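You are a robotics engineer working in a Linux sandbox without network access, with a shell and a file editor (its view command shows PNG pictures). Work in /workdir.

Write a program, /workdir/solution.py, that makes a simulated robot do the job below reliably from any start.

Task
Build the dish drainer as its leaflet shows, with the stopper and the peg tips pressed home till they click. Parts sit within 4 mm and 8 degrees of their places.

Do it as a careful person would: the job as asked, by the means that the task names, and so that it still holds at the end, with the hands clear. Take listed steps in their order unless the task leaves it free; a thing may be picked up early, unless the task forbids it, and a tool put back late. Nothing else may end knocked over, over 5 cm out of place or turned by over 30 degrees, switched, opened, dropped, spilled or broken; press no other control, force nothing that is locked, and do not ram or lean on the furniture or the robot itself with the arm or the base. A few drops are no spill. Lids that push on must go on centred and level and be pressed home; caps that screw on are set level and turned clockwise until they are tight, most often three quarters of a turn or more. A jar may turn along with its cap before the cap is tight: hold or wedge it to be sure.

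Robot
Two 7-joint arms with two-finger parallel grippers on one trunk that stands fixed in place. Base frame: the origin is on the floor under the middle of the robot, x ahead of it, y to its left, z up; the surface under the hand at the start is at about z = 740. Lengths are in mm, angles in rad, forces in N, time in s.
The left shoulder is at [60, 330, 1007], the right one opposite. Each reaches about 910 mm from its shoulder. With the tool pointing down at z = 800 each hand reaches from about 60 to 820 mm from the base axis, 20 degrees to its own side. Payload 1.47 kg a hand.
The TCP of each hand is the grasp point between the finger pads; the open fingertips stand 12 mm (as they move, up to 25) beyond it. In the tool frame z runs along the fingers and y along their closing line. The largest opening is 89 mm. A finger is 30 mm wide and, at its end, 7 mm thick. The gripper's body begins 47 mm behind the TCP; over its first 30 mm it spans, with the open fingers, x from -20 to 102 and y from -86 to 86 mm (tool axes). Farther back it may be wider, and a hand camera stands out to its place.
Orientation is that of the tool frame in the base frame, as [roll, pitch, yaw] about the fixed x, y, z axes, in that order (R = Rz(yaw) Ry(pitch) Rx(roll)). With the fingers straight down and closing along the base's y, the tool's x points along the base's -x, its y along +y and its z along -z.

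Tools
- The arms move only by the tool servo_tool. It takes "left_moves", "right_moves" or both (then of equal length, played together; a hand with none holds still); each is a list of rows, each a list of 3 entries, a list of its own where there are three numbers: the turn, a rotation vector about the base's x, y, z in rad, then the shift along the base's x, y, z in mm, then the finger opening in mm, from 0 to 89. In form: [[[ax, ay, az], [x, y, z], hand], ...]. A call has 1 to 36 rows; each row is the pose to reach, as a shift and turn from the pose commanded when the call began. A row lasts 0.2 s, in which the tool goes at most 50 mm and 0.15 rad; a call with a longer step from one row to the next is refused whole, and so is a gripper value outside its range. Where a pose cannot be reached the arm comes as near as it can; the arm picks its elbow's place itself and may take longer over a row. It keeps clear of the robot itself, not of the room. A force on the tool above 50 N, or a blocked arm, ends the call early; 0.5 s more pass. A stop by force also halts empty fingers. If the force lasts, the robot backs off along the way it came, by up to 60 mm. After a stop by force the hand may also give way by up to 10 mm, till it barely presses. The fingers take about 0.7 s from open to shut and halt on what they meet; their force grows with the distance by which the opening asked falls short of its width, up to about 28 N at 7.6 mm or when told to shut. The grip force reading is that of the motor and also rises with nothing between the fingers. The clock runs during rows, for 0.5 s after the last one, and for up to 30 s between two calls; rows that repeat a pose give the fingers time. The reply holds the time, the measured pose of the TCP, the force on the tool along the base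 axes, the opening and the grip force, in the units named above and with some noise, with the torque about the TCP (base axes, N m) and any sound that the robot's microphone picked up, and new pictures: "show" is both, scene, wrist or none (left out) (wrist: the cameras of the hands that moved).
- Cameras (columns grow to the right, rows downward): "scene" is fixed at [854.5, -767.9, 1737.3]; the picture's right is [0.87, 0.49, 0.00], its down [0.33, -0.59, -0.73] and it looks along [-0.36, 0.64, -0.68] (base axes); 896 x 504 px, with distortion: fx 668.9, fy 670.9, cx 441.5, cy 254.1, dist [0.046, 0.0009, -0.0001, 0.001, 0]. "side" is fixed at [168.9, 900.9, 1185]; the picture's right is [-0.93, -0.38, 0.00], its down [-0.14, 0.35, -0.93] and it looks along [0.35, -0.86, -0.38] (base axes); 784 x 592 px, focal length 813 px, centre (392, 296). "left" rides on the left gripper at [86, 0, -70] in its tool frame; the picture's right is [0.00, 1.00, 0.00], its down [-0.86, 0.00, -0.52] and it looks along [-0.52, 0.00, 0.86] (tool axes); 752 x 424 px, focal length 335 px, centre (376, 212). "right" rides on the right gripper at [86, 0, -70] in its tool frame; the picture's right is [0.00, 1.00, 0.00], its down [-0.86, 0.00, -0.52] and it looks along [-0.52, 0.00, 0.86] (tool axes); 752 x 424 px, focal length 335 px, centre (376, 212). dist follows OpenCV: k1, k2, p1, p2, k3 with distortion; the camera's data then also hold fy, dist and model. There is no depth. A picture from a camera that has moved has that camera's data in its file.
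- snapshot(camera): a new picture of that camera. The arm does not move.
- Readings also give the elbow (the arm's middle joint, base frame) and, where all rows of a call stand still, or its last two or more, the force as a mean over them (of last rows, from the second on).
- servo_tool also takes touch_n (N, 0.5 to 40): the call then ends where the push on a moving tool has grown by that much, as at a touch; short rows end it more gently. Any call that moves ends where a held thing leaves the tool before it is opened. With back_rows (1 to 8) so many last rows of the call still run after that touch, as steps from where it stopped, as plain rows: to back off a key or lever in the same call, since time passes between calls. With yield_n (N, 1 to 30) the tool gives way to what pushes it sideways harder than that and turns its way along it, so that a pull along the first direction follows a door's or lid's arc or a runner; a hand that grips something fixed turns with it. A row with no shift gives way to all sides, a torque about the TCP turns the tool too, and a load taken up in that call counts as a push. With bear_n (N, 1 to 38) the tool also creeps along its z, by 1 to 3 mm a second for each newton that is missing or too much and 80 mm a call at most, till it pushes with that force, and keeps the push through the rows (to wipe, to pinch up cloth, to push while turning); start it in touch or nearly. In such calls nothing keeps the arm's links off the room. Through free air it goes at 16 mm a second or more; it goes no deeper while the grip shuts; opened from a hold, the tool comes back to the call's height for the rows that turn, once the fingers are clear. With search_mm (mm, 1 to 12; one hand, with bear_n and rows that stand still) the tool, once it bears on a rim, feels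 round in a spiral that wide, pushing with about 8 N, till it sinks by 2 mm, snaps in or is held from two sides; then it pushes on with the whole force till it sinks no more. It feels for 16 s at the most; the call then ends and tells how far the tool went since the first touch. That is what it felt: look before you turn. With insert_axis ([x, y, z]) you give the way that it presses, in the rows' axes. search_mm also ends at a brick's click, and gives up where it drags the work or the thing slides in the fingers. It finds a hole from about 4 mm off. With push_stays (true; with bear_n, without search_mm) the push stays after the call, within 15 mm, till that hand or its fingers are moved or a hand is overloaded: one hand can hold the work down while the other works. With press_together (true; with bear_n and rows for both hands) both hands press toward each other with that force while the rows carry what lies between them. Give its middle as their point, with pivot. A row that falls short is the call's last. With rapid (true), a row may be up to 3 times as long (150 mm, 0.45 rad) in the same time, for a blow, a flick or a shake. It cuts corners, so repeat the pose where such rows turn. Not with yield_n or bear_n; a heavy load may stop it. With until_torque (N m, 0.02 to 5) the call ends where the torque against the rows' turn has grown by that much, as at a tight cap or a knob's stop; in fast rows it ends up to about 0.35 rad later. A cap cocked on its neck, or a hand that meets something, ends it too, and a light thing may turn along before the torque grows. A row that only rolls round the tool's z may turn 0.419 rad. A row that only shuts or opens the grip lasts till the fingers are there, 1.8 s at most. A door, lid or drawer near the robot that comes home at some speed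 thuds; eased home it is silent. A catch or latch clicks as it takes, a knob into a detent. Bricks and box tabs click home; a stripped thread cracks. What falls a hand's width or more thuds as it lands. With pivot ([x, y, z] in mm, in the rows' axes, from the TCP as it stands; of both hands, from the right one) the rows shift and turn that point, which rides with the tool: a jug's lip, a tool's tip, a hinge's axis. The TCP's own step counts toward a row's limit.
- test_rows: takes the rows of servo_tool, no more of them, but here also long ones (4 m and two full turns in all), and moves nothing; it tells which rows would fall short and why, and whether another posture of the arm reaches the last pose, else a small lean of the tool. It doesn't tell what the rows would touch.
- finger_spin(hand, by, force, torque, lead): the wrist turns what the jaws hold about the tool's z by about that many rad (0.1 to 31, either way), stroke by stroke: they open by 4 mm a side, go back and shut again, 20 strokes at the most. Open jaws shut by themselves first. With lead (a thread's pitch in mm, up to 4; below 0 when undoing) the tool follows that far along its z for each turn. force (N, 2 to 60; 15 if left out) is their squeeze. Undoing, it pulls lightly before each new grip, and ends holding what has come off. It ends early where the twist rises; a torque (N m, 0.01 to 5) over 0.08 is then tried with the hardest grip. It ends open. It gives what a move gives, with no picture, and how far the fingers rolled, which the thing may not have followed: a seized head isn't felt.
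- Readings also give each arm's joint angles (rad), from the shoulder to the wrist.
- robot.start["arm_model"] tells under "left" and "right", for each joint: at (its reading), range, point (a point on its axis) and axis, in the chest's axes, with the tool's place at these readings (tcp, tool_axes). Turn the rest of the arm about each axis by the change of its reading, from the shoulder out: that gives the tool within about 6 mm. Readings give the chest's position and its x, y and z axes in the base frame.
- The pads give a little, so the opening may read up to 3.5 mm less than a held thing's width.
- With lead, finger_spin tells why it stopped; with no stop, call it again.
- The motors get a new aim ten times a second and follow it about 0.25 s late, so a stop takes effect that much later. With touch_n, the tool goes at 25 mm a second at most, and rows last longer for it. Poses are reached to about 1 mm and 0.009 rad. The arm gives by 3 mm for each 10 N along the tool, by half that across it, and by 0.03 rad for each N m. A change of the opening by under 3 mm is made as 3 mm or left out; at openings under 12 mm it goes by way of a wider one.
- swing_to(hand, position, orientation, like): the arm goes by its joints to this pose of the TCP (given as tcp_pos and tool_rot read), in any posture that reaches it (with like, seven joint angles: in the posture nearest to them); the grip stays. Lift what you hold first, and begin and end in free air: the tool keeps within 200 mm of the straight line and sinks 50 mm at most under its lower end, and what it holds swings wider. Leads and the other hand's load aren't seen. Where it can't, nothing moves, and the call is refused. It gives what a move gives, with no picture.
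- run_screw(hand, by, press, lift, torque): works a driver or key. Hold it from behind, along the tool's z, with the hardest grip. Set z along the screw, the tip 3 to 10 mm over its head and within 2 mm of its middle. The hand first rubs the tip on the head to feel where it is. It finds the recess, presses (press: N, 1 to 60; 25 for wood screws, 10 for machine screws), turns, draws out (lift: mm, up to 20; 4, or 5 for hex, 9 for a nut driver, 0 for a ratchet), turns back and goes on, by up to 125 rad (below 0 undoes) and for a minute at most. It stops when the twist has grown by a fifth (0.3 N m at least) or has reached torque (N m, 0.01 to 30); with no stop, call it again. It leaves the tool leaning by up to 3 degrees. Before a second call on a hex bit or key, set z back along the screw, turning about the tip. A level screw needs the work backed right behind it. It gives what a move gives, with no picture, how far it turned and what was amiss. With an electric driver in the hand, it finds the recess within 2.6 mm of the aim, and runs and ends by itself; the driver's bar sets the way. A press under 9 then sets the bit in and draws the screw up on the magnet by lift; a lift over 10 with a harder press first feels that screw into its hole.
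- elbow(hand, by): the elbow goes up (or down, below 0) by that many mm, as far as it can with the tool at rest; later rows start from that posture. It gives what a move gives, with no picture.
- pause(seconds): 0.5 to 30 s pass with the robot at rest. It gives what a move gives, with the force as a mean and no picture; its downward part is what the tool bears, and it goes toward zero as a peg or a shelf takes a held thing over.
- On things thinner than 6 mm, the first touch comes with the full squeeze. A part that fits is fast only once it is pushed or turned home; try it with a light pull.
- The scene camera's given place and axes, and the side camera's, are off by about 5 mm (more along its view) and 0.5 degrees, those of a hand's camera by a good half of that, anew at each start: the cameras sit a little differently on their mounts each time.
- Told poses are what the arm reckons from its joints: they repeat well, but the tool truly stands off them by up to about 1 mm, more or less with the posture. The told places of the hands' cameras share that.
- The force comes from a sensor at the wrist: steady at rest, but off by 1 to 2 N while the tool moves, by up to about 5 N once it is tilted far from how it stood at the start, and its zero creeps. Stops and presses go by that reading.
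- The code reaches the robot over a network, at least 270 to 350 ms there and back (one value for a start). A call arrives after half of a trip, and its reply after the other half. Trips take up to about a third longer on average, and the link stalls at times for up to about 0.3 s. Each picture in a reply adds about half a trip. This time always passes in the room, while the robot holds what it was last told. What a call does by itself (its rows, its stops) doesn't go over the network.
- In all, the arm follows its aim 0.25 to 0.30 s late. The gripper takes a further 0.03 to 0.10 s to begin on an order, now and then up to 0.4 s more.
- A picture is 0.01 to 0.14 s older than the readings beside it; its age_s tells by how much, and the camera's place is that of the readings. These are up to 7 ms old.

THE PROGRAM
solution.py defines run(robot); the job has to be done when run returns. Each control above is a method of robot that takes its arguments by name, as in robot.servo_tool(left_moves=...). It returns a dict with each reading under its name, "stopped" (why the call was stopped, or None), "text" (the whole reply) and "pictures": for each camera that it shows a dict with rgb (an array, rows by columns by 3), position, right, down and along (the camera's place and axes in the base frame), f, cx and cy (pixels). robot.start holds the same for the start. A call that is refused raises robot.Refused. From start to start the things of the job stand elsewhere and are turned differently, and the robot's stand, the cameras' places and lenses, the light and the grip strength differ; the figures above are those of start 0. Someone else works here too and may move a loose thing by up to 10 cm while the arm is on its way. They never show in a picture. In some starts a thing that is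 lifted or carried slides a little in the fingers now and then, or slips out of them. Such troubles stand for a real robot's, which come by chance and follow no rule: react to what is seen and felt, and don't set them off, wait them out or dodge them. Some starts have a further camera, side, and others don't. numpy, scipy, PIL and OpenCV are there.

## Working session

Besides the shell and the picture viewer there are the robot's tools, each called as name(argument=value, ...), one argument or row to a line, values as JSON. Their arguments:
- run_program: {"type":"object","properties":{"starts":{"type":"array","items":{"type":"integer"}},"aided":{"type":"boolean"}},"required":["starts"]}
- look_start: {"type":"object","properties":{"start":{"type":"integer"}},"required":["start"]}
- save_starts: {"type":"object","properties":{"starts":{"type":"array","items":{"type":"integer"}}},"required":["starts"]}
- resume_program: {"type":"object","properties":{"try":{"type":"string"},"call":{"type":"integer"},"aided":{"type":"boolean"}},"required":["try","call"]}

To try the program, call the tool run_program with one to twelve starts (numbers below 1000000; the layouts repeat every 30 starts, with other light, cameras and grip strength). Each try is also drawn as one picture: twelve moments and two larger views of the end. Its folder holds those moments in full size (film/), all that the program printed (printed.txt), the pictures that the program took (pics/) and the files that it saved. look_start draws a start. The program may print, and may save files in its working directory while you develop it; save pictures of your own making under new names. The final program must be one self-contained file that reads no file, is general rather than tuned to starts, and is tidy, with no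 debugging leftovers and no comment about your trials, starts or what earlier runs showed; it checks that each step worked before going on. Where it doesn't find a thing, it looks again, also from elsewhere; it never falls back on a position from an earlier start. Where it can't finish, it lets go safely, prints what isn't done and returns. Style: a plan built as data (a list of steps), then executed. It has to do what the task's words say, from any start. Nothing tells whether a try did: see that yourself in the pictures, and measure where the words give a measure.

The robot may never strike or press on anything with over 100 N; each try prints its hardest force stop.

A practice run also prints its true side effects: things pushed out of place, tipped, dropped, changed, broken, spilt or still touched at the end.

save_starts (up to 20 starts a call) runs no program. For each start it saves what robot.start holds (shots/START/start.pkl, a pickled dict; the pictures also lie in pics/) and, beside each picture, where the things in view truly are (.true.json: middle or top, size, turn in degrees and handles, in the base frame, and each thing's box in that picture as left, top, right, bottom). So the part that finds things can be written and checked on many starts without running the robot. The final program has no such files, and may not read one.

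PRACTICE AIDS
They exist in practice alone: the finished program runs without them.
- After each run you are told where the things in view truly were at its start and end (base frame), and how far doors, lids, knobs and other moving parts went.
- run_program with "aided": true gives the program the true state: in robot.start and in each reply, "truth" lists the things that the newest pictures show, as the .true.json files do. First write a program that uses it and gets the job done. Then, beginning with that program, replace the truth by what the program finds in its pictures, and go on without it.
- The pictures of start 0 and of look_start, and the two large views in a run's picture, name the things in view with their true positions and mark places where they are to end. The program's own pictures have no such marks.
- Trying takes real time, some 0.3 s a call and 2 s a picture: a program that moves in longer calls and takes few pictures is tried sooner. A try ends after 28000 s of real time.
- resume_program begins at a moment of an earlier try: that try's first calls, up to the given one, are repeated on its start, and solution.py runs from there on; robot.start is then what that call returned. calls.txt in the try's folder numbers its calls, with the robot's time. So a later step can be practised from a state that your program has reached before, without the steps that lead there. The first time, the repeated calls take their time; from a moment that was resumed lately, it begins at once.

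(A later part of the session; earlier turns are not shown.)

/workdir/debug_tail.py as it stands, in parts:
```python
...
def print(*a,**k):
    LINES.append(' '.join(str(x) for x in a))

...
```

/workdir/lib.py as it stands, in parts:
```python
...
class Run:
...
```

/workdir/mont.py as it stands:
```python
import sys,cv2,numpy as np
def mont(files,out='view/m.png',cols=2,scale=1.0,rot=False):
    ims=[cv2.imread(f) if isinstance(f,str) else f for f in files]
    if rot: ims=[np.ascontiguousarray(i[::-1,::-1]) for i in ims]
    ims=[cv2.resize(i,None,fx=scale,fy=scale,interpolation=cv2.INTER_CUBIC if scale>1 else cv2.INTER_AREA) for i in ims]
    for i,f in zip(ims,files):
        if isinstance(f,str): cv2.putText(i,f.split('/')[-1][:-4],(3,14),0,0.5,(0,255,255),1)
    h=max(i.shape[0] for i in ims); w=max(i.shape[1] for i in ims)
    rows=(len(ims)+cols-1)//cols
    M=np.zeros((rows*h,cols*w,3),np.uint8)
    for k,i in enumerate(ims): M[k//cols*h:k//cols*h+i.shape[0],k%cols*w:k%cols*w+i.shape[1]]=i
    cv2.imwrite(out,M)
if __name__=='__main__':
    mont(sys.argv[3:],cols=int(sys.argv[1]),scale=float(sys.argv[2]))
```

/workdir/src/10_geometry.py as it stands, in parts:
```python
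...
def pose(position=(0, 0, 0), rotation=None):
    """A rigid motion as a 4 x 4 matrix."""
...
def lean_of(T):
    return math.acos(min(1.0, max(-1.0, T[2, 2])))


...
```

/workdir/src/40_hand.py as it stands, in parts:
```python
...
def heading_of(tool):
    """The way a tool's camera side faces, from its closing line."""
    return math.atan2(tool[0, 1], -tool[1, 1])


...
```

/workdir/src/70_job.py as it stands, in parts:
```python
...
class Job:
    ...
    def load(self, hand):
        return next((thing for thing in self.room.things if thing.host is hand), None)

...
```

```bash
cd /workdir && cat src/70_job.py debug_tail.py lib.py build.sh exp1.py
```

```text
# ---------------------------------------------------------------- the job

NUDGES = sorted(product(1.3 * np.arange(-3, 4), 1.3 * np.arange(-2, 3), 1.6 * np.arange(-2, 3)),
                key=lambda n: n[0] ** 2 + 1.5 * n[1] ** 2 + 0.5 * n[2] ** 2)


class Job:
    def __init__(self, robot):
        self.hands = [Hand(robot, "left", 1), Hand(robot, "right", -1)]
        self.room, self.tray, self.placed = Room(), None, {}

    def load(self, hand):
        return next((thing for thing in self.room.things if thing.host is hand), None)

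    def travel(self, hand, target):
        for other in self.hands:
            if other is not hand and norm(other.T[:3, 3] - other.home[:3, 3]) > 20:
                self.follow(other, other.home)
                other.unwind()
        self.follow(hand, target)

    def follow(self, hand, target):
        load = self.load(hand)
        way = self.room.route(hand, hand.aim, target, max(hand.opening, hand.asked), load, load and load.local) if self.tray else [target]
        for waypoint in way:
            hand.move(waypoint)

    def look_at(self, hand, point, distance, heading=0.0, tilt=0.0):
        self.travel(hand, hand.within_reach(hand.viewpoint(point, distance, heading * DEG, tilt * DEG)))
        return hand.look()

    def survey(self):
        room, views = self.room, []
        for hand in self.hands:
            hand.asked = 14.0
            hand.move(hand.home)
            hand.unwind()
        for hand in self.hands:
            for x, y, distance, tilt in ((400, 370, 400, 31), (400, 150, 400, 31), (700, 130, 430, 51), (700, 340, 430, 51)):
                views.append(self.look_at(hand, (x, y * hand.side, TABLE_Z), distance, 0, tilt))
        room.spot(TRAY, 1, Survey(views, *WORK_AREA), np.arange(-125, -55, 1.0) * DEG)
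        self.tray = room.all(TRAY)[0]
        for hand in self.hands[::-1]:
            views += self.calibrate(hand, views)
        behind = apply(self.tray.T, (0, 200, 0))[:2]
        room.spot(LEAFLET, 1, Survey(views, behind - (130, 230), behind + (260, 230)), yaw_of(self.tray.T) + np.arange(-30, 30, 1.0) * DEG)
        survey = Survey(views, *WORK_AREA)
        for kind, wanted in STOCK:
            room.spot(kind, wanted, survey)
        self.views = views

    def calibrate(self, hand, earlier):
        middle = self.tray.T[:3, 3]
        bearing = math.degrees(math.atan2(middle[1] - hand.shoulder[1], middle[0] - hand.shoulder[0]))
        views = [self.look_at(hand, middle, distance, bearing + spin, tilt)
                 for distance, spin, tilt in ((310, 95, 0), (300, 30, 25), (330, -20, 55), (310, -95, 0))]
        self.tray.T = fit(TRAY, self.tray.T, views + [view for view in earlier if view.hand is hand], doubt(5, 1, 0.1, 1), mount_sigma=(3, 3, 3, 0.006, 0.006, 0.006)).T
        return views

    def goal(self, step):
        """The place of a step's part, going by the parts that it rests on."""
        nominal = self.tray.T @ step.place
        offs = [untwist(inverse(nominal) @ self.placed[under].T @ inverse(under.place) @ step.place) for under in step.on]
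        return nominal @ twist(np.mean(offs, axis=0)) if offs else nominal

    def confirm(self, thing, view):
        if thing.host:
            self.room.refresh(thing.host, [view], doubt(1, yaw=0.3))
        if not self.room.refresh(thing, [view], doubt(1, lean=1.5, yaw=1) if thing.host else doubt(2, yaw=1.5)):
            raise Trouble(f"the {thing.kind.name} is not where it was")

    def pick(self, step):
        loose = [thing for thing in self.room.all(step.kind) if thing not in self.placed.values()]
        thing = min(loose, key=lambda t: t.T[0, 3])
        handling = self.room.handling(self.hands, thing, self.goal(step), step.entry)
        hand, grasp, lift = handling.hand, handling.grasp, lift_of(step.kind, handling.grasp)
        thing.T = thing.T @ handling.pick

        def tool():
            return pose((thing.T @ grasp.tool)[:3, 3], (level(thing.T) @ grasp.tool)[:3, :3])

        print("  pick", hand.name, step.kind.grasps.index(grasp) if False else [g is grasp for g in step.kind.grasps].index(True), round(handling.cost, 1), round(math.degrees(heading_of(tool()))))
        hand.asked = grasp.opening
        self.travel(hand, hand.within_reach(raised(tool(), max(lift, 60))))
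        self.confirm(thing, hand.look())
        hand.move(raised(tool(), lift))
        if not hand.feel(tool(), 6):
            raise Trouble("the fingers met something")
        self.confirm(thing, hand.look())
        hand.grip(grasp.width - 8, level(thing.T) @ grasp.tool)
        print("  gripped", hand.opening, hand.force)
        if not grasp.width - 4 < hand.opening < grasp.width + 1.5:
            raise Trouble("the fingers did not close on it")
        thing.host, thing.local = hand, inverse(grasp.tool)
        self.held = thing.local
        if not hand.feel(raised(hand.aim, lift), 15):
            raise Trouble("it does not come free")
        self.check_hold(thing, hand.look())
        return thing, handling

    def check_hold(self, thing, view):
        sigma = np.array([0.8, 0.5, 0.8, 0.1 * DEG, 0.7 * DEG, 0.1 * DEG])
        thing.local = self.held
        fit(thing.kind, thing.T, [view], np.array([4, 0.5, 5, 0.2 * DEG, 6 * DEG, 0.2 * DEG]), view.tool, self.room.boxes(thing))
        if not self.room.refresh(thing, [view], sigma, view.tool):
            raise Trouble("it is not in the fingers")

    def measure(self, step, hand, thing):
        view = hand.look()
        self.check_hold(thing, view)
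        self.room.refresh(self.tray, [view], doubt(1, 0.2, yaw=0.2))
        for under in step.on:
            self.room.refresh(self.placed[under], [view], doubt(0.4, 0.3, 0.5, 0.2))

    def insert(self, step, thing, handling):
        hand, grasp = handling.hand, handling.grasp

        def tool(height):
            return raised(self.goal(step) @ handling.place @ inverse(thing.local), height)

        def height():
            return thing.T[2, 3] - self.goal(step)[2, 3]

        heading = heading_of(tool(0))
        back = 15 if step.kind.height < 30 and not step.kind.folds else 0
        self.travel(hand, shift(-back * math.cos(heading), -back * math.sin(heading)) @ tool(step.entry + 25))
        self.measure(step, hand, thing)
        hand.move(tool(step.entry + 4))
        self.measure(step, hand, thing)
        length = step.kind.skin[:, :2].max()
        near = upright(*self.goal(step)[:3, 3], heading) @ shift(x=length)
        for ahead, aside, swing in [n for n in NUDGES if step.kind.folds or not n[2]][:25]:
            nudge = near @ upright(ahead, aside, 0, swing / (2 * length)) @ inverse(near)
            hand.move(nudge @ tool(step.entry + 2.5))
            free = hand.feel(nudge @ tool(step.entry - 5), 3, step=1)
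            print("  probe", ahead, aside, swing, free, round(height() - step.entry, 1), hand.force, (inverse(self.goal(step)) @ thing.T)[:2, 3].round(1))
            if height() < step.entry - 2:
                break
            hand.move(raised(hand.aim, 3))
        else:
            raise Trouble("it does not find its way in")
        hand.heard = ""
        hand.feel(tool(-6), 8, step=3)
        print("  touch at", round(height(), 1), "entry", step.entry, hand.force, (inverse(self.goal(step)) @ thing.T)[:2, 3].round(1))
        hand.feel(tool(-14), step.press, step=3)
        print("  pressed to", round(height(), 1), hand.force, hand.heard)
        self.room.refresh(thing, [hand.look()], np.array([1, 0.5, 3, 0.1 * DEG, 2 * DEG, 0.1 * DEG]), hand.T)
        print("  seen at", round(height(), 1))
        hand.grip(grasp.opening)
        self.placed[step] = thing
        thing.attach(self.tray)
        thing.T = thing.T @ inverse(handling.place)
        hand.move(raised(hand.aim, lift_of(step.kind, grasp)))
        view = hand.look()
        self.room.refresh(thing, [view], doubt(0.7, 1.5, 1.5, 1))
        off = untwist(inverse(self.goal(step)) @ thing.T)
        print("  rests", off[:3].round(1), np.degrees(off[3:]).round(1))


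def run(robot):
    job = Job(robot)
    job.survey()
    for step in PLAN:
        print(step.words)
        try:
            job.insert(step, *job.pick(step))
        except Trouble:
            robot.snapshot(camera="scene")
            raise


# ---- debugging tail
import pickle, time, traceback
np.set_printoptions(suppress=True, precision=2, linewidth=200)
def xyy(T): return np.r_[T[:3,3],np.degrees(yaw_of(T)),np.degrees(lean_of(T))].round(1)
LOG=[]; STATE={}
import builtins
LINES=[]
def print(*a,**k):
    LINES.append(' '.join(str(x) for x in a))

class Logged:
    def __init__(self, robot): self.r=robot; self.start=robot.start; self.Refused=robot.Refused; self.n=0
    def __getattr__(self, name):
        f=getattr(self.r,name)
        def call(**k):
            self.n+=1; STATE['n']=self.n
            r=f(**k); LOG.append((name,k,{a:({c:{x:y for x,y in p.items() if x!='rgb'} for c,p in b.items()} if a=='pictures' else b) for a,b in r.items()}))
            if r.get('truth'): STATE['truth']=r['truth']
            if r.get('stopped'): print('      #%d stop: %s'%(self.n,r['stopped'][:110]))
            for l in r['text'].split('\n'):
                if l.startswith(('sound','heard')) or 'click' in l or 'thud' in l: print('      #%d %s'%(self.n,l[:200]))
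            return r
        return call
_fit=fit
def fit(kind,T,views,sigma,frame=None,hiding=(),mount_sigma=None):
    f=_fit(kind,T,views,sigma,frame,hiding,mount_sigma)
    if len(views)<4 or mount_sigma is not None:
        d=untwist(inverse(T)@f.T)
        print('    #%d fit %-9s %s d=%s %s sup %.2f n %d'%(STATE['n'],kind.name,xyy(f.T),d[:3].round(1),np.degrees(d[3:]).round(1),f.support,f.count))
        FITS.append((STATE['n'],kind.name,T,f.T,f.support,f.count,np.array(sigma),frame,[(b.T,b.half) for b in hiding],[(v.n,v.hand.name,v.tool,v.opening,v.hand.mount) for v in views]))
    return f
FITS=[]
_vi=View.__init__
def _view_init(self,hand,picture):
    _vi(self,hand,picture); self.n=STATE['n']; self.opening=hand.opening; VIEWS.append((self.n,hand.name,hand.T,hand.opening,hand.mount))
View.__init__=_view_init
VIEWS=[]
_ji=Job.__init__
def _job_init(self,robot):
    _ji(self,robot); STATE['job']=self; STATE['mount0']=[h.mount for h in self.hands]
Job.__init__=_job_init
_sv=Job.survey
def _survey(self):
    try: _sv(self)
    finally:
        for t in self.room.things:
            if t.host is None: print('  found',t.kind.name,xyy(t.T))
        for h,m in zip(self.hands,STATE['mount0']): print('  mount',untwist(inverse(m)@h.mount)*(1,1,1,1e3,1e3,1e3))
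        STATE['things']=[(t.kind.name,t.T) for t in self.room.things]; STATE['mounts']=[h.mount for h in self.hands]
Job.survey=_survey
_run=run
def run(robot):
    t=time.process_time()
    try: _run(Logged(robot))
    except Exception as e: STATE['end']=repr(e); print(traceback.format_exc())
    finally:
        print('cpu',round(time.process_time()-t,1),'calls',STATE.get('n'))
        open('out.txt','w').write('\n'.join(LINES)+'\n'); builtins.print(STATE.get('end'),LINES[-1])
        pickle.dump(dict(log=LOG,fits=FITS,views=VIEWS,things=STATE.get('things'),mounts=STATE.get('mounts'),start={k:v for k,v in robot.start.items() if k!='pictures'}),open('log.pkl','wb'))
import glob,time,pickle,sys
for f in sorted(glob.glob('/workdir/src/[0-8]*.py')): exec(compile(open(f).read(),f,'exec'))
from mont import mont
np.set_printoptions(suppress=True,precision=2,linewidth=170)
def xyy(T): return np.r_[T[:3,3],np.degrees(yaw_of(T)),np.degrees(lean_of(T))].round(1)
def draw(view,items,centre=None,scale=1,size=None,gamma=1,hiding=()):
    w,h=size or (int(752*scale),int(424*scale)); u,v=view.project(np.array(centre,float))[0] if centre is not None else (376,212)
    M=np.array([[scale,0,w/2-scale*(u-.5)],[0,scale,h/2-scale*(v-.5)]])
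    im=cv2.warpAffine(np.clip(view.rgb[...,::-1],0,255).astype(np.uint8),M,(w,h),flags=cv2.INTER_CUBIC); im=(255*(im/255.)**gamma).astype(np.uint8)
    for kind,T in items:
        for looks,X,n,t in view.samples(kind,T,list(hiding)):
            for p in (view.project(X)[0]-(u,v))*scale+(w/2,h/2): cv2.circle(im,(int(p[0]*16),int(p[1]*16)),12,(0,255,0) if kind.name not in('tip','divider') else (255,0,255),-1,cv2.LINE_AA,4)
    return im
class Hh: pass
class Run:
    def __init__(s,d):
        if not d.startswith('runs'): d=sorted(glob.glob('/workdir/runs/'+d))[-1]
        s.d=d; s.__dict__.update(pickle.load(open(d+'/log.pkl','rb')))
        s.hands={n:Hh() for n in('left','right')}
        for k,(n,h) in enumerate(s.hands.items()): h.name=n; h.mount=s.mounts[k] if s.mounts else None
        s.by={v[0]:v for v in s.views}
        files=sorted((f for f in glob.glob(d+'/pics/*.png') if '/000_' not in f and ('left' in f or 'right' in f)),key=lambda f:int(f.split('/')[-1].split('_')[0]))[-len(s.views):]; s.files={v[0]:f for v,f in zip(s.views,files)}
    def view(s,n):
        _,name,T,op,m=s.by[n]; h=s.hands[name]; h.T=T; h.opening=op
        p=dict(s.log[n-1][2]['pictures'][name]); p['rgb']=cv2.imread(s.files[n])[...,::-1]
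        v=View(h,p); v.n=n; return v
    def survey_views(s): return [s.view(v[0]) for v in s.views[:16]]
KINDS={k.name:k for k in (TRAY,STOPPER,RAIL,HOOP,HOLDER,DIVIDER,PEG,TIP,HOOP_RACK,PEG_BLOCK,LEAFLET)}
#!/bin/bash
cd /workdir; cat src/[0-8]*.py > solution.py
if [ "$1" != final ]; then cat debug_tail.py >> solution.py; fi
if [ -n "$2" ]; then cat $2 >> solution.py; fi
python3 -c "import solution" && wc -l solution.py

def run(robot):
    class S: pass
    r=robot.start
    h=Hand.__new__(Hand); h.robot=robot; h.name='left'; h.side=1; h.shoulder=np.array([60,330,1007.]); h.read(r); h.aim=h.T; h.asked=0.0
    base=upright(487.6,226.6,858.5,0)@FINGERS_DOWN
    foot=np.array([451.6,226.6,765.])
    def trial(dx,dy,dyaw,force=3):
        T=shift(dx,dy)@shift(*foot)@turn(z=dyaw*DEG)@shift(*-foot)@base
        h.move(T); a=h.T
        n=9; r=robot.servo_tool(left_moves=h.rows([raised(T,-k-1) for k in range(n)]),touch_n=force); h.read(r)
        h.aim=h.T if r['stopped'] else raised(T,-n)
        builtins.print(dx,dy,dyaw,'at',(a[:3,3]-base[:3,3]).round(1),'->',(h.T[:3,3]-base[:3,3]).round(1),(r['stopped'] or '')[:17],r['left_ft_force'],r['left_wrist_torque'])
        h.move(raised(h.aim,base[2,3]-h.aim[2,3]))
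    for dy in (0,.7,-.7,1.4,-1.4,2.1,-2.1,3,-3): trial(0,dy,0)
    for dx in (.7,-.7,1.4,-1.4,2.1,-2.1): trial(dx,0,0)
    for w in (.7,-.7,1.4,-1.4): trial(0,0,w)
    trial(0,0,0)
    h.move(raised(base,25)); robot.snapshot(camera='left')
```

```bash
cd /workdir && ls; ls runs; ls runs/011_start0; grep -v ' fit ' runs/011_start0/out.txt | cut -c1-170 | head -150
```

```text
build.sh
cal1.py
cal2.py
cal3.py
data
debug_tail.py
dev.py
exp1.py
g1.py
geo.py
l1.py
lib.py
mont.py
pics
runs
shots
solution.py
src
start0
t1.py
t2.py
t3.py
t4.py
view
002_start1
004_start0
005_start0
006_start0
007_start0
007_start25
008_start0
009_start0
010_start0
011_start0
011_start1
011_start2
011_start3
calls.txt
film
film.png
log.pkl
out.txt
pics
printed.txt
solution.py
  found tray [451.7 114.7 739.8 -90.1   0. ]
  found leaflet [652.6  95.2 739.6 -95.    0. ]
  found rail [275.2 -54.7 740.   76.3   0. ]
  found rail [283.6 254.2 739.9  87.    0. ]
  found holder [ 501.4 -123.3  739.7  160.9    0. ]
  found hoop rack [ 493.2  385.   740.3 -175.8    0. ]
  found peg block [ 484.7 -259.5  740.3    2.7    0. ]
  found stopper [ 270.  -330.3  740.     0.     0. ]
  found tip [ 398.3 -126.   740.3   -0.     0. ]
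  found tip [ 359.  -153.5  740.1   -0.     0. ]
  found tip [ 357.6 -326.7  740.    -0.     0. ]
  mount [ 1.65 -2.77  1.05 -0.58  1.48 -1.85]
  mount [ 0.14  1.53 -0.89 -1.32  5.24  1.49]
stopper in the drain
  pick left 1 1.1 -75
  gripped 13.5 [-0.4 -0.2  0.1]
      #69 stop: stopped in row 8 (left hand): the force on the tool changed by as much as was asked; the commanded pose now li
  probe 0.0 0.0 0.0 False -3.2 [-0.2  0.1  1. ] [0.2 0.3]
      #70 stop: stopped in row 3 (left hand): the force on the tool changed by as much as was asked; the commanded pose now li
  touch at 1.5 entry 4.7 [-0.4  0.3  0.8] [0.2 0.4]
      #71 stop: stopped in row 6 (left hand): the force on the tool changed by as much as was asked; the commanded pose now li
      #71 heard: snap
  pressed to -1.4 [-2.8  2.3  2.5]   snap
  seen at 0.9
  rests [-0.5 -0.8  0. ] [ 0.   0.1 -0.1]
rail 1 on its pins
  pick right 0 2.1 76
  gripped 20.1 [0.3 0.3 0.1]
  probe 0.0 0.0 0.0 True -4.7 [ 0.3  0.5 -0.5] [0.1 0.2]
      #96 stop: stopped in row 6 (right hand): the force on the tool changed by as much as was asked; the commanded pose now l
  touch at 0.3 entry 14 [0.1 0.4 0.3] [-0.2  0.3]
      #97 stop: stopped in row 4 (right hand): the force on the tool changed by as much as was asked; the commanded pose now l
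  pressed to 0.2 [0.1 0.2 0.3]   
  seen at 0.3
  rests [-0.3  0.5  0.1] [-0.   0.1 -0.1]
rail 2 on its pins
  pick right 0 1.9 87
  gripped 20.1 [ 0.4  0.4 -0.1]
  probe 0.0 0.0 0.0 True -4.6 [-0.4  2.6 -0.1] [-0.4  0. ]
      #119 stop: stopped in row 6 (right hand): the force on the tool changed by as much as was asked; the commanded pose now l
  touch at 0.1 entry 14 [-0.4  1.2  0.5] [-0.5  0.2]
      #120 stop: stopped in row 4 (right hand): the force on the tool changed by as much as was asked; the commanded pose now l
  pressed to 0.1 [-0.2  0.1  0.9]   
  seen at 0.2
  rests [-0.6  0.3  0.1] [ 0.2  0.1 -0.1]
hoop 1 in the rails
  pick left 0 1.3 94
  gripped 5.9 [-0.3 -0.2  0.2]
      #145 stop: stopped in row 5 (left hand): the force on the tool changed by as much as was asked; the commanded pose now li
  probe 0.0 0.0 0.0 False -0.3 [-0.4  0.   0. ] [0.1 0.3]
      #148 stop: stopped in row 6 (left hand): the force on the tool changed by as much as was asked; the commanded pose now li
  probe 0.0 0.0 -1.6 False -0.2 [-0.4 -0.1  0.3] [0.1 0.2]
  probe 0.0 0.0 1.6 True -5.0 [-0.2 -0.1 -0.4] [-0.1 -0.5]
      #152 stop: stopped in row 7 (left hand): the force on the tool changed by as much as was asked; the commanded pose now li
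  touch at 0.8 entry 20 [-0.4 -0.2  0.8] [0.  0.1]
      #153 stop: stopped in row 4 (left hand): the force on the tool changed by as much as was asked; the commanded pose now li
  pressed to 0.9 [-0.8 -0.4  0.6]   
  seen at 0.9
  rests [1.  0.7 0.7] [-0.   0.  -0.1]
hoop 2 in the rails
  pick left 0 2.1 94
  gripped 5.9 [ 0.2  0.1 -0.1]
      #174 stop: stopped in row 7 (left hand): the force on the tool changed by as much as was asked; the commanded pose now li
  probe 0.0 0.0 0.0 False -0.4 [-0.3 -0.1  0.2] [-0.1  0.2]
      #177 stop: stopped in row 5 (left hand): the force on the tool changed by as much as was asked; the commanded pose now li
  probe 0.0 0.0 -1.6 False -0.3 [-0.4 -0.2  0.4] [-0.6  0.3]
  probe 0.0 0.0 1.6 True -5.7 [-0.2 -0.5 -0.1] [ 0.6 -0.5]
      #181 stop: stopped in row 7 (left hand): the force on the tool changed by as much as was asked; the commanded pose now li
  touch at 0.7 entry 20 [-0.9 -0.2  0.7] [-0.3 -0.3]
      #182 stop: stopped in row 3 (left hand): the force on the tool changed by as much as was asked; the commanded pose now li
  pressed to 0.6 [-0.6 -0.1 -0.1]   
  seen at 0.5
  rests [0.6 0.1 0.5] [-0.2 -0.  -0.2]
hoop 3 in the rails
  pick left 0 2.3 94
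  gripped 5.9 [0.8 0.  0. ]
  probe 0.0 0.0 0.0 True -5.7 [-0.2 -0.1 -0.3] [-0.2  0.9]
      #204 stop: stopped in row 7 (left hand): the force on the tool changed by as much as was asked; the commanded pose now li
  touch at 0.4 entry 20 [-0.6  0.   0.6] [0.6 0.5]
      #205 stop: stopped in row 4 (left hand): the force on the tool changed by as much as was asked; the commanded pose now li
  pressed to 0.5 [-0.9 -0.5  1.1]   
  seen at 0.0
  rests [ 0.8 -0.1  0. ] [-0.3 -0.1  0. ]
hoop 4 in the rails
  pick left 0 2.4 94
  gripped 5.9 [1.1 0.  0.2]
  probe 0.0 0.0 0.0 True -5.4 [ 0.  -1.  -0.3] [-0.2  0.7]
      #227 stop: stopped in row 7 (left hand): the force on the tool changed by as much as was asked; the commanded pose now li
  touch at 0.7 entry 20 [-0.6 -0.7  0.7] [0.1 0.2]
      #228 stop: stopped in row 4 (left hand): the force on the tool changed by as much as was asked; the commanded pose now li
  pressed to 0.6 [-0.9 -0.3  1.2]   
  seen at 0.1
  rests [ 0.8 -0.   0.4] [-0.4 -0.1  0.1]
hoop 5 in the rails
  pick left 0 2.3 94
  gripped 5.9 [0.  0.  0.1]
  probe 0.0 0.0 0.0 True -4.7 [-0.3 -0.1 -0.1] [0.3 0.2]
      #250 stop: stopped in row 8 (left hand): the force on the tool changed by as much as was asked; the commanded pose now li
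  touch at 0.3 entry 20 [-0.8  0.1  1.2] [ 0.2 -0.8]
      #251 stop: stopped in row 4 (left hand): the force on the tool changed by as much as was asked; the commanded pose now li
  pressed to 0.6 [-0.1 -0.1  0.3]   
  seen at 0.7
  rests [ 0.2 -0.7  0.6] [-0.6  0.2 -0.1]
hoop 6 in the rails
  pick left 0 2.4 93
  gripped 5.9 [-0.2 -0.1  0. ]
  probe 0.0 0.0 0.0 True -5.4 [-0.2  0.2 -0.2] [0.2 0. ]
      #273 stop: stopped in row 7 (left hand): the force on the tool changed by as much as was asked; the commanded pose now li
  touch at 0.3 entry 20 [-0.3 -0.3  0.4] [ 0.4 -0. ]
      #274 stop: stopped in row 4 (left hand): the force on the tool changed by as much as was asked; the commanded pose now li
  pressed to 0.3 [-0.5 -0.4  0.7]   
  seen at -0.0
  rests [0.7 0.5 0.3] [ 2.  -1.  -0.4]
cutlery holder in its seat
  pick left 0 0.4 -19
  gripped 56.1 [ 0.2 -0.6  2.3]
  probe 0.0 0.0 0.0 True -4.8 [-0.8  0.3 -1.1] [0.2 0.1]
      #296 stop: stopped in row 4 (left hand): the force on the tool changed by as much as was asked; the commanded pose now li
  touch at -0.5 entry 9.5 [-1.2  0.5  1. ] [ 0.1 -0.4]
      #297 stop: stopped in row 4 (left hand): the force on the tool changed by as much as was asked; the commanded pose now li
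  pressed to -0.5 [-0.5  0.2  0.1]   
  seen at -1.8
  rests [-1.   0.4 -0.8] [-0.4  0.7  0.1]
divider 1 in the holder
  pick right 0 2.1 93
  gripped 2.6 [0.  0.  0.2]
      #320 stop: stopped in row 6 (right hand): the force on the tool changed by as much as was asked; the commanded pose now l
  probe 0.0 0.0 0.0 False 0.8 [ 0.  -0.3  0.7] [1.2 0.6]
      #323 stop: stopped in row 6 (right hand): the force on the tool changed by as much as was asked; the commanded pose now l
  probe 0.0 0.0 -1.6 False 0.1 [0.  0.1 0.5] [0.3 2.3]
      #326 stop: stopped in row 6 (right hand): the force on the tool changed by as much as was asked; the commanded pose now l
  probe 0.0 0.0 1.6 False 0.6 [ 0.1 -0.2  0.7] [1.4 0.4]
  probe -1.3 0.0 0.0 True -5.7 [ 1.   0.3 -0.1] [-0.8  1. ]
      #330 stop: stopped in row 33 (right hand): the force on the tool changed by as much as was asked; the commanded pose now 
  touch at 2.2 entry 97 [ 0.2 -0.1  0.7] [-0.6 -0.2]
      #331 stop: stopped in row 4 (right hand): the force on the tool changed by as much as was asked; the commanded pose now l
  pressed to 2.2 [0.7 0.5 0.6]   
  seen at 2.1
  rests [-1.7  0.4  1.1] [-0.4  0.6  0. ]
divider 2 in the holder
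  pick right 0 2.1 93
  gripped 2.6 [ 0.9  0.2 -0.1]
  probe 0.0 0.0 0.0 True -5.0 [ 0.3 -0.2 -0.3] [ 0.7 -0.3]
      #353 stop: stopped in row 33 (right hand): the force on the tool changed by as much as was asked; the commanded pose now 
  touch at 1.7 entry 97 [ 0.1 -1.1  1. ] [ 0.1 -0.5]
      #354 stop: stopped in row 5 (right hand): the force on the tool changed by as much as was asked; the commanded pose now l
  pressed to 1.6 [ 0.  -1.2  1.1]   
  seen at 1.7
  rests [0.3 0.9 1.2] [ 0.2  0.2 -0.1]
peg 1 in its socket
```

View /workdir/start0/pics/000_scene.png

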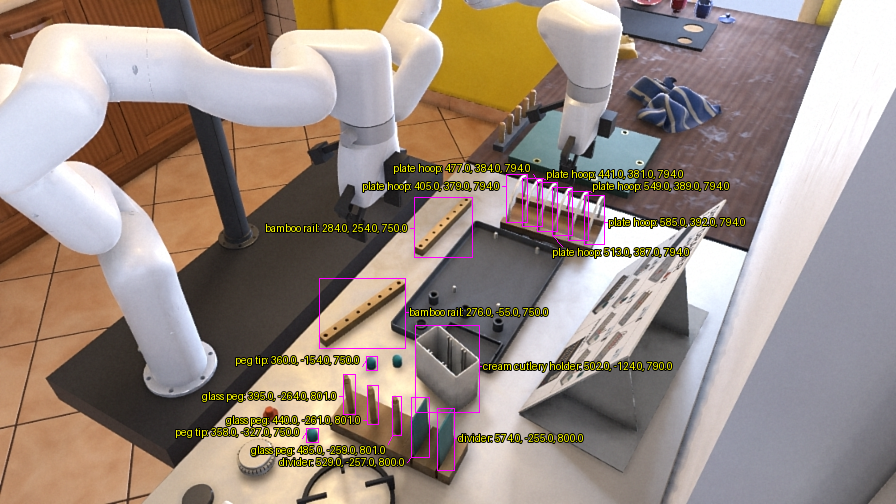

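```bash
cd /workdir && grep -v ' fit ' runs/011_start0/out.txt | cut -c1-170 | tail -32; cat runs/011_start0/printed.txt | head -30; ls runs/011_start0/film view data pics | head -80
```

```text
      #380 stop: stopped in row 5 (right hand): the force on the tool changed by as much as was asked; the commanded pose now l
  pressed to 0.1 [0.  0.7 0.5]   
  seen at -0.4
  rests [ 0.3 -1.   0.6] [0.2 0.5 0.1]
peg 2 in its socket
  pick right 0 0.1 18
  gripped 11.9 [ 0.  -0.1 -0.1]
      #402 stop: stopped in row 8 (right hand): the force on the tool changed by as much as was asked; the commanded pose now l
  probe 0.0 0.0 0.0 False -3.7 [ 1.2 -0.6  0.3] [-0.1  1.7]
      #403 stop: stopped in row 10 (right hand): the force on the tool changed by as much as was asked; the commanded pose now 
  touch at 0.1 entry 23 [ 2.8  0.2 -0.5] [-0.6  1.4]
      #404 stop: stopped in row 5 (right hand): the force on the tool changed by as much as was asked; the commanded pose now l
  pressed to -0.2 [3.4 0.1 0.2]   
  seen at 0.4
  rests [-8.6 -0.7 -0. ] [-0.5 -0.1  0.1]
peg 3 in its socket
  pick right 0 0.0 3
Traceback (most recent call last):
  File "solution.py", line 1242, in run
    try: _run(Logged(robot))
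         ~~~~^^^^^^^^^^^^^^^
  File "solution.py", line 1183, in run
    job.insert(step, *job.pick(step))
                      ~~~~~~~~^^^^^^
  File "solution.py", line 1106, in pick
    self.confirm(thing, hand.look())
    ~~~~~~~~~~~~^^^^^^^^^^^^^^^^^^^^
  File "solution.py", line 1087, in confirm
    raise Trouble(f"the {thing.kind.name} is not where it was")
<run_path>.Trouble: the peg is not where it was

cpu 48.4 calls 416
Trouble('the peg is not where it was') cpu 48.4 calls 416
data:
cal0.pkl
grip.pkl
par1.pkl
par2.pkl
par3.pkl

pics:

runs/011_start0/film:
00_0s.png
01_25s.png
02_67s.png
03_94s.png
04_121s.png
05_197s.png
06_247s.png
07_350s.png
08_437s.png
09_540s.png
10_752s.png
11_783s.png

view:
m.png
m2.png
```

View /workdir/runs/011_start0/film.png

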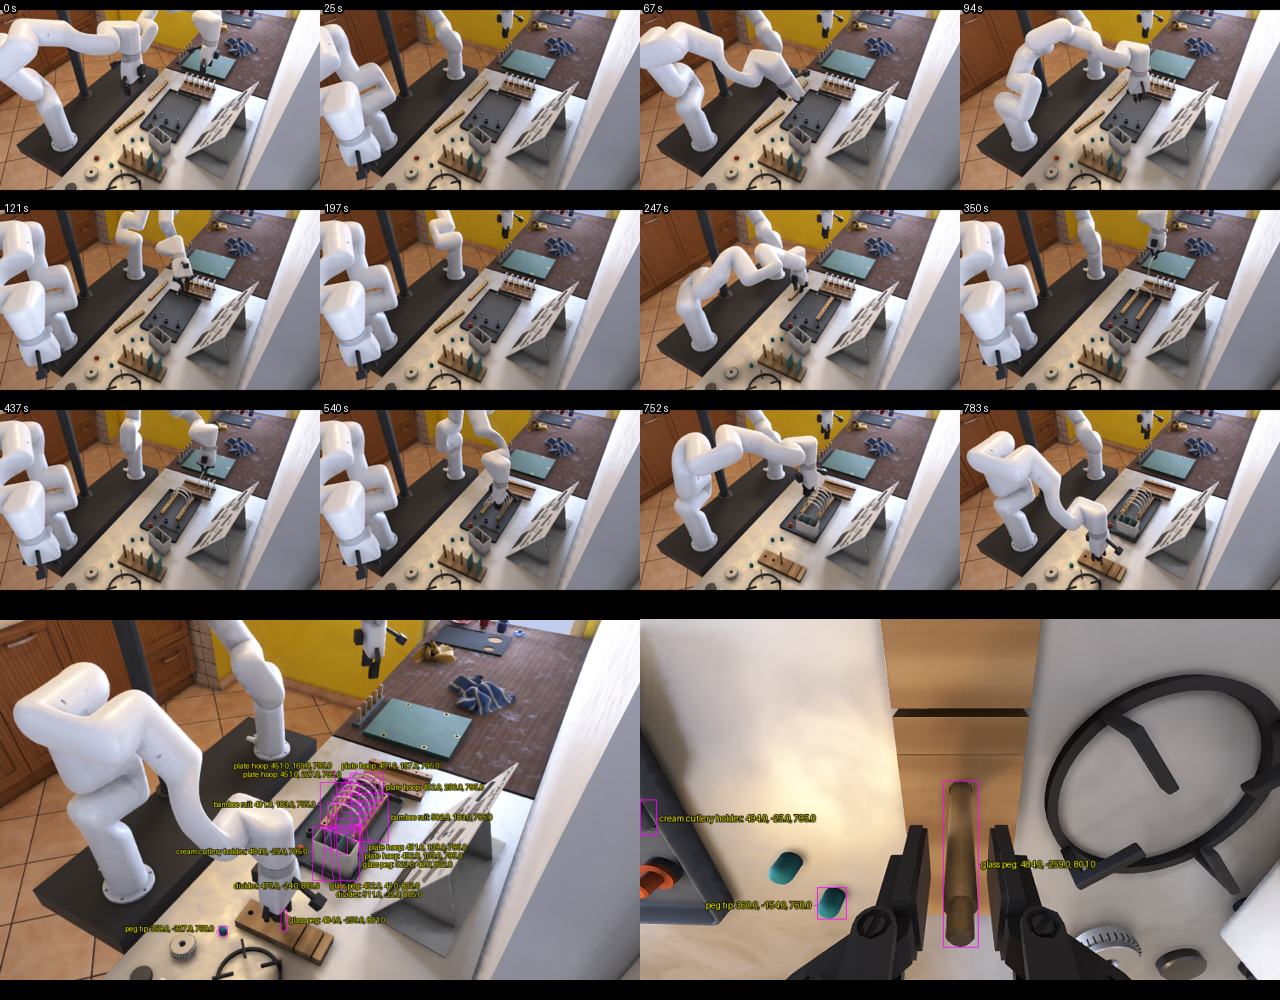

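```bash
cd /workdir && cat > jl.py <<'E'
from lib import *
R=Run(sys.argv[1]); a,b=int(sys.argv[2]),int(sys.argv[3]); last={}
for n,(name,k,r) in enumerate(R.log,1):
    if not a<=n<=b or name in('snapshot','test_rows'): continue
    h=k.get('hand') or ('left' if 'left_moves' in k else 'right')
    j=np.array(r[h+'_joint angles'])
    if h in last and np.abs(j-last[h]).max()<float(sys.argv[4]) and not r['stopped']: continue
    last[h]=j
    T=pose(r[h+'_tcp_pos'],Rotation.from_euler('xyz',r[h+'_tool_rot']).as_matrix())
    print(n,name[:5],h[0],T[:3,3].round(0),round(np.degrees(heading_of(T))),round(180-np.degrees(lean_of(T))),j.round(1),np.array(r[h+'_elbow']).round(0),(r['stopped'] or '')[:40])
E
python3 jl.py 011_start2 1 100 0.3; python3 jl.py 011_start0 50 420 0.9; python3 - <<'E'
import pickle
s=pickle.load(open('/workdir/shots/0/start.pkl','rb'))
for h in('left','right'): print(s['arm_model'][h])
E
```

```text
1 servo l [ 349.  299. 1051.] -70 0 [ 0.2 -0.7 -0.1  2.4 -0.   1.4 -1.1] [ -73.  360. 1272.] 
2 servo l [ 310.  545. 1017.] 40 0 [-0.5 -0.5 -0.2  2.4 -0.1  1.3  0.1] [ -33.  294. 1287.] 
4 servo r [ 348. -398. 1047.] 70 0 [ 0.6 -0.8 -0.5  2.4 -0.4  1.5 -1. ] [ -74. -446. 1247.] 
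5 servo r [ 310. -546. 1017.] -40 0 [-0.  -0.6 -0.5  2.4 -0.3  1.3  0.3] [ -70. -352. 1274.] 
6 swing r [ 310. -545. 1016.] -40 0 [-0.7 -0.5  0.   2.4  0.   1.3 -0. ] [ -12. -265. 1288.] 
7 servo l [ 388.  373. 1035.] 0 31 [-0.3 -1.   0.1  2.8  0.2  0.8 -0.3] [-144.  273. 1216.] 
9 servo l [ 363.  149. 1035.] 0 31 [-0.1 -1.   0.7  2.7  0.4  0.9  0.3] [-160.  278. 1201.] 
11 servo l [ 554.  129. 1034.] 0 51 [-0.7 -0.5  1.2  2.5  0.2  0.1  0.4] [  -0.  211. 1273.] 
13 servo l [ 554.  340. 1033.] 0 51 [-0.  -0.4  0.1  2.6  0.3 -0.  -0.3] [   8.  326. 1300.] 
15 servo l [ 310.  545. 1017.] 40 0 [-0.7 -0.5  0.   2.4  0.   1.3 -0. ] [ -13.  266. 1288.] 
17 servo r [ 388. -373. 1035.] 0 31 [-0.3 -1.   0.1  2.8  0.3  0.8 -0.3] [-142. -265. 1216.] 
19 servo r [ 363. -149. 1035.] 0 31 [-0.1 -1.   0.7  2.7  0.4  0.9  0.2] [-162. -272. 1197.] 
21 servo r [ 554. -129. 1032.] 0 51 [-0.8 -0.5  1.2  2.5  0.3  0.1  0.3] [  -1. -207. 1271.] 
23 servo r [ 555. -340. 1032.] 0 51 [-0.  -0.3  0.1  2.6  0.4 -0.  -0.3] [  10. -324. 1300.] 
25 servo r [ 504. -160. 1033.] 64 25 [ 0.4 -0.2 -0.2  2.2  0.4  0.9 -1.1] [  51. -345. 1304.] 
26 servo r [ 455.   18. 1033.] 128 0 [ 0.7  0.2  0.1  1.7 -0.   1.3 -1.5] [ 136. -266. 1288.] 
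30 servo r [493. -54. 939.] 63 25 [ 0.5 -0.  -0.   2.3  0.5  0.6 -0.9] [  99. -308. 1301.] 
32 servo r [426. -31. 939.] 14 55 [-0.5 -0.5  1.6  2.7  0.8 -0.3  0.1] [ -42. -207. 1258.] 
36 servo r [ 537. -104.  935.] -61 0 [-1.6 -0.8  1.7  1.8  0.8  1.3  1. ] [ 114. -122. 1213.] 
39 servo r [ 310. -545. 1017.] -40 0 [-1.2 -0.6  0.4  2.4  0.2  1.3 -0.2] [  44. -212. 1280.] 
40 swing r [ 310. -545. 1017.] -40 0 [-0.7 -0.5  0.   2.4  0.   1.3 -0. ] [ -11. -265. 1289.] 
41 servo l [ 544.   26. 1017.] 56 0 [-0.1  0.5  0.9  1.5 -0.4  1.4  1.8] [ 225.  310. 1254.] 
45 servo l [484. -32. 938.] -9 25 [-0.3  0.2  1.1  2.1 -0.8  0.7  1.1] [ 164.  311. 1285.] 
47 servo l [449.  65. 938.] -59 55 [ 1.8 -0.6 -1.5  2.8 -0.4 -0.3 -0.5] [ 146.  475. 1252.] 
51 servo l [449. -86. 936.] -135 0 [ 3.  -0.7 -1.9  1.6 -0.7  1.3 -1.1] [ 272.  300. 1214.] 
53 servo l [ 433. -115.  936.] -125 2 [ 3.1 -1.  -1.6  1.5 -1.   1.5 -0.7] [ 318.  299. 1152.] 
50 servo l [494. 160. 936.] -49 55 [ 1.6 -0.7 -1.4  2.8 -0.1 -0.2 -0.8] [ 108.  509. 1240.] 
51 servo l [410.  53. 936.] -124 0 [ 2.2 -0.3 -1.4  2.2 -0.4  1.1 -1.2] [ 151.  371. 1287.] 
53 servo l [ 270. -329.  936.] -75 10 [ 1.6  0.8 -0.6  1.2  0.5  1.1 -0.3] [  75.   96. 1190.] 
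63 servo l [378. -14. 838.] -45 10 [ 1.7  0.2 -0.8  2.4  0.2  0.5 -0.1] [  91.  247. 1291.] 
69 servo l [389. -24. 784.] -45 10 [ 1.5  0.4 -0.6  2.3  0.5  0.4 -0.3] [ 101.  191. 1267.] stopped in row 8 (left hand): the force 
70 servo l [389. -24. 784.] -45 10 [ 1.5  0.4 -0.6  2.3  0.5  0.4 -0.3] [ 101.  191. 1267.] stopped in row 3 (left hand): the force 
71 servo l [389. -25. 782.] -45 10 [ 1.5  0.4 -0.6  2.3  0.5  0.4 -0.3] [ 102.  190. 1266.] stopped in row 6 (left hand): the force 
77 servo l [ 310.  545. 1017.] 40 0 [ 0.6 -1.  -0.9  2.3 -0.7  1.6  0.7] [-105.  506. 1182.] 
78 swing l [ 310.  545. 1018.] 40 0 [-0.7 -0.5 -0.   2.4 -0.   1.3 -0. ] [ -16.  270. 1289.] 
79 servo r [ 276.  -55. 1017.] 76 0 [ 0.2 -0.5  0.6  2.3  0.3  1.3 -0.7] [ -53. -324. 1282.] 
89 servo r [502. 181. 829.] 90 0 [ 0.5  1.   0.6  1.1 -0.5  1.2 -0.5] [ 277. -176. 1141.] 
96 servo r [501. 182. 774.] 90 0 [ 0.5  1.   0.6  1.2 -0.6  1.1 -0.5] [ 284. -168. 1118.] stopped in row 6 (right hand): the force
97 servo r [502. 182. 774.] 90 0 [ 0.5  1.   0.6  1.2 -0.6  1.1 -0.5] [ 284. -169. 1119.] stopped in row 4 (right hand): the force
119 servo r [402. 182. 774.] 90 0 [ 0.5  0.8  0.6  1.6 -0.5  0.9 -0.3] [ 257. -182. 1174.] stopped in row 6 (right hand): the force
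120 servo r [402. 182. 774.] 90 0 [ 0.5  0.8  0.6  1.6 -0.5  0.9 -0.3] [ 257. -182. 1174.] stopped in row 4 (right hand): the force
126 servo r [ 310. -546. 1017.] -40 0 [-0.6 -0.5 -0.1  2.4 -0.1  1.3  0.1] [ -26. -284. 1288.] 
128 servo l [ 401.  414. 1017.] 94 0 [-0.7 -0.5  0.4  2.3  0.2  1.3  1.2] [   6.  255. 1290.] 
139 servo l [487. 254. 917.] 0 0 [-0.3 -0.1  0.5  2.3  0.   0.9  0.1] [  94.  316. 1302.] 
145 servo l [488. 255. 858.] -1 0 [-0.3  0.1  0.5  2.3 -0.   0.8  0.2] [ 126.  325. 1297.] stopped in row 5 (left hand): the force 
148 servo l [489. 254. 858.] -1 1 [-0.3  0.1  0.5  2.3 -0.   0.8  0.2] [ 128.  326. 1297.] stopped in row 6 (left hand): the force 
152 servo l [488. 255. 839.] 0 1 [-0.3  0.1  0.5  2.3 -0.1  0.7  0.2] [ 139.  329. 1294.] stopped in row 7 (left hand): the force 
153 servo l [489. 254. 839.] 0 1 [-0.3  0.1  0.5  2.3 -0.1  0.7  0.2] [ 140.  329. 1294.] stopped in row 4 (left hand): the force 
159 servo l [436. 417. 898.] 94 0 [-0.5 -0.2  0.3  2.4  0.1  0.9  1.4] [  63.  313. 1304.] 
168 servo l [488. 226. 966.] 0 0 [-0.2 -0.1  0.4  2.1  0.   1.1  0.2] [  84.  313. 1303.] 
174 servo l [489. 226. 858.] 0 1 [-0.2  0.1  0.4  2.3 -0.   0.8  0.3] [ 133.  322. 1295.] stopped in row 7 (left hand): the force 
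177 servo l [488. 226. 858.] -1 1 [-0.2  0.1  0.4  2.3 -0.   0.8  0.2] [ 131.  321. 1296.] stopped in row 5 (left hand): the force 
181 servo l [488. 225. 839.] 0 1 [-0.2  0.1  0.4  2.3 -0.1  0.7  0.3] [ 145.  323. 1292.] stopped in row 7 (left hand): the force 
182 servo l [489. 225. 839.] 0 1 [-0.2  0.1  0.4  2.3 -0.1  0.7  0.3] [ 145.  323. 1292.] stopped in row 3 (left hand): the force 
188 servo l [473. 420. 897.] 94 0 [-0.4 -0.1  0.2  2.3  0.   0.9  1.4] [  93.  333. 1303.] 
197 servo l [488. 197. 967.] 0 0 [-0.1 -0.1  0.4  2.1  0.   1.1  0.3] [  90.  313. 1303.] 
204 servo l [488. 197. 838.] 0 0 [-0.   0.1  0.4  2.3 -0.1  0.7  0.4] [ 149.  316. 1291.] stopped in row 7 (left hand): the force 
205 servo l [488. 197. 838.] 0 0 [-0.   0.1  0.4  2.3 -0.1  0.7  0.4] [ 150.  316. 1290.] stopped in row 4 (left hand): the force 
211 servo l [510. 423. 897.] 94 0 [-0.3  0.   0.1  2.2  0.   0.9  1.4] [ 125.  345. 1297.] 
220 servo l [488. 168. 967.] 0 0 [ 0.  -0.   0.3  2.1  0.   1.1  0.4] [  99.  312. 1302.] 
227 servo l [488. 168. 838.] 0 1 [ 0.1  0.2  0.3  2.2 -0.1  0.8  0.4] [ 156.  308. 1288.] stopped in row 7 (left hand): the force 
228 servo l [488. 168. 838.] 0 1 [ 0.1  0.2  0.3  2.3 -0.1  0.7  0.4] [ 155.  309. 1288.] stopped in row 4 (left hand): the force 
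234 servo l [546. 424. 897.] 94 0 [-0.2  0.2 -0.   2.1  0.   0.9  1.4] [ 157.  348. 1288.] 
243 servo l [488. 139. 967.] 0 1 [0.1 0.  0.3 2.  0.  1.1 0.4] [ 110.  308. 1300.] 
250 servo l [488. 138. 838.] 0 1 [ 0.2  0.2  0.3  2.2 -0.1  0.8  0.5] [ 163.  299. 1284.] stopped in row 8 (left hand): the force 
251 servo l [488. 138. 839.] 0 1 [ 0.2  0.2  0.3  2.2 -0.1  0.8  0.5] [ 164.  300. 1284.] stopped in row 4 (left hand): the force 
257 servo l [582. 426. 897.] 93 0 [-0.1  0.3 -0.1  1.9  0.   1.   1.4] [ 188.  347. 1275.] 
266 servo l [488. 110. 967.] 0 1 [0.2 0.1 0.2 2.  0.  1.1 0.5] [ 122.  303. 1297.] 
273 servo l [489. 110. 838.] 0 1 [ 0.2  0.2  0.2  2.2 -0.1  0.8  0.5] [ 171.  290. 1280.] stopped in row 7 (left hand): the force 
274 servo l [489. 110. 838.] 0 1 [ 0.2  0.2  0.2  2.2 -0.1  0.8  0.5] [ 171.  290. 1280.] stopped in row 4 (left hand): the force 
296 servo l [494. -26. 836.] 0 0 [ 0.5  0.5  0.3  1.8 -0.2  0.9  0.8] [ 212.  239. 1246.] stopped in row 4 (left hand): the force 
297 servo l [493. -26. 836.] 0 0 [ 0.5  0.5  0.3  1.8 -0.2  0.9  0.8] [ 212.  239. 1246.] stopped in row 4 (left hand): the force 
303 servo l [ 310.  545. 1016.] 40 0 [-0.1 -0.6 -0.5  2.4 -0.2  1.3  0.2] [ -61.  335. 1279.] 
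305 servo r [ 529. -257. 1017.] 92 0 [-0.  -0.   0.2  1.9  0.   1.2 -1.5] [ 109. -322. 1301.] 
320 servo r [513. -26. 959.] 90 1 [ 0.3  0.3  0.4  1.7 -0.1  1.2 -0.9] [ 179. -279. 1275.] stopped in row 6 (right hand): the force
323 servo r [512. -26. 958.] 88 1 [ 0.3  0.3  0.4  1.7 -0.1  1.2 -0.9] [ 178. -279. 1276.] stopped in row 6 (right hand): the force
326 servo r [513. -25. 959.] 92 1 [ 0.3  0.3  0.4  1.7 -0.1  1.2 -0.9] [ 180. -279. 1275.] stopped in row 6 (right hand): the force
330 servo r [512. -26. 863.] 90 1 [ 0.3  0.4  0.4  1.9 -0.1  0.9 -0.9] [ 206. -271. 1260.] stopped in row 33 (right hand): the forc
331 servo r [513. -26. 863.] 90 1 [ 0.3  0.4  0.3  1.9 -0.1  0.9 -0.9] [ 206. -271. 1260.] stopped in row 4 (right hand): the force
353 servo r [476. -25. 864.] 90 1 [ 0.2  0.3  0.4  2.  -0.2  0.9 -0.8] [ 183. -279. 1273.] stopped in row 33 (right hand): the forc
354 servo r [476. -25. 864.] 90 1 [ 0.2  0.3  0.4  2.  -0.2  0.9 -0.8] [ 184. -279. 1273.] stopped in row 5 (right hand): the force
379 servo r [524.  41. 840.] 60 0 [ 0.3  0.6  0.5  1.7 -0.3  1.  -0.2] [ 251. -252. 1222.] stopped in row 9 (right hand): the force
380 servo r [524.  41. 840.] 60 1 [ 0.3  0.6  0.5  1.7 -0.3  1.  -0.2] [ 250. -253. 1222.] stopped in row 5 (right hand): the force
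402 servo r [450.  40. 859.] 60 0 [ 0.2  0.4  0.6  1.9 -0.3  0.9 -0.1] [ 203. -265. 1260.] stopped in row 8 (right hand): the force
403 servo r [450.  40. 840.] 60 0 [ 0.2  0.4  0.6  1.9 -0.3  0.9 -0.1] [ 212. -263. 1254.] stopped in row 10 (right hand): the forc
404 servo r [450.  40. 840.] 60 0 [ 0.3  0.4  0.6  1.9 -0.3  0.9 -0.1] [ 212. -262. 1254.] stopped in row 5 (right hand): the force
{'at': [-1.18141, 0.75555, 1.66941, 1.82666, -0.75747, 1.45142, -2.50507], 'range': [[-3.05433, 3.05433], [-2.02458, 2.05949], [-3.05433, 3.05433], [-0.05236, 3.15905], [-3.05433, 3.05433], [-1.65806, 3.10669], [-3.05433, 3.05433]], 'point': [[60.0, 330.0, 0.0], [60.0, 330.0, 0.0], [136.3, 515.9, 213.3], [183.2, 492.5, 216.8], [493.7, 329.3, 232.0], [493.7, 329.3, 232.0], [554.8, 284.1, 135.0]], 'axis': [[0.0, 0.0, -1.0], [-0.9252, 0.3796, 0.0], [-0.2603, -0.6343, -0.7279], [0.3661, 0.6328, -0.6823], [-0.7985, 0.5902, 0.1189], [0.5944, 0.8042, -0.0002], [0.0, 0.0003, 1.0]], 'slides': [False, False, False, False, False, False, False], 'tcp': [554.8, 284.0, -14.8], 'tool_axes': [[-1.0, -0.0001, 0.0], [-0.0001, 1.0, -0.0003], [0.0, -0.0003, -1.0]]}
{'at': [1.08263, -0.37629, -0.39689, 2.05774, -0.14399, 1.43501, -2.41135], 'range': [[-3.05433, 3.05433], [-2.02458, 2.05949], [-3.05433, 3.05433], [-0.05236, 3.15905], [-3.05433, 3.05433], [-1.65806, 3.10669], [-3.05433, 3.05433]], 'point': [[60.0, -330.0, 0.0], [60.0, -330.0, 0.0], [9.5, -425.1, 272.5], [48.6, -394.8, 290.3], [316.4, -169.7, 319.8], [316.4, -169.7, 319.8], [373.0, -119.0, 222.8]], 'axis': [[0.0, 0.0, 1.0], [-0.8832, 0.469, 0.0], [-0.1723, -0.3245, 0.93], [-0.6459, 0.7501, 0.1421], [0.7379, 0.6611, -0.1357], [-0.6673, 0.7448, 0.0], [-0.0002, -0.0003, -1.0]], 'slides': [False, False, False, False, False, False, False], 'tcp':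 [373.0, -119.1, 73.0], 'tool_axes': [[-1.0, -0.0004, 0.0002], [-0.0004, 1.0, -0.0003], [-0.0002, -0.0003, -1.0]]}
```

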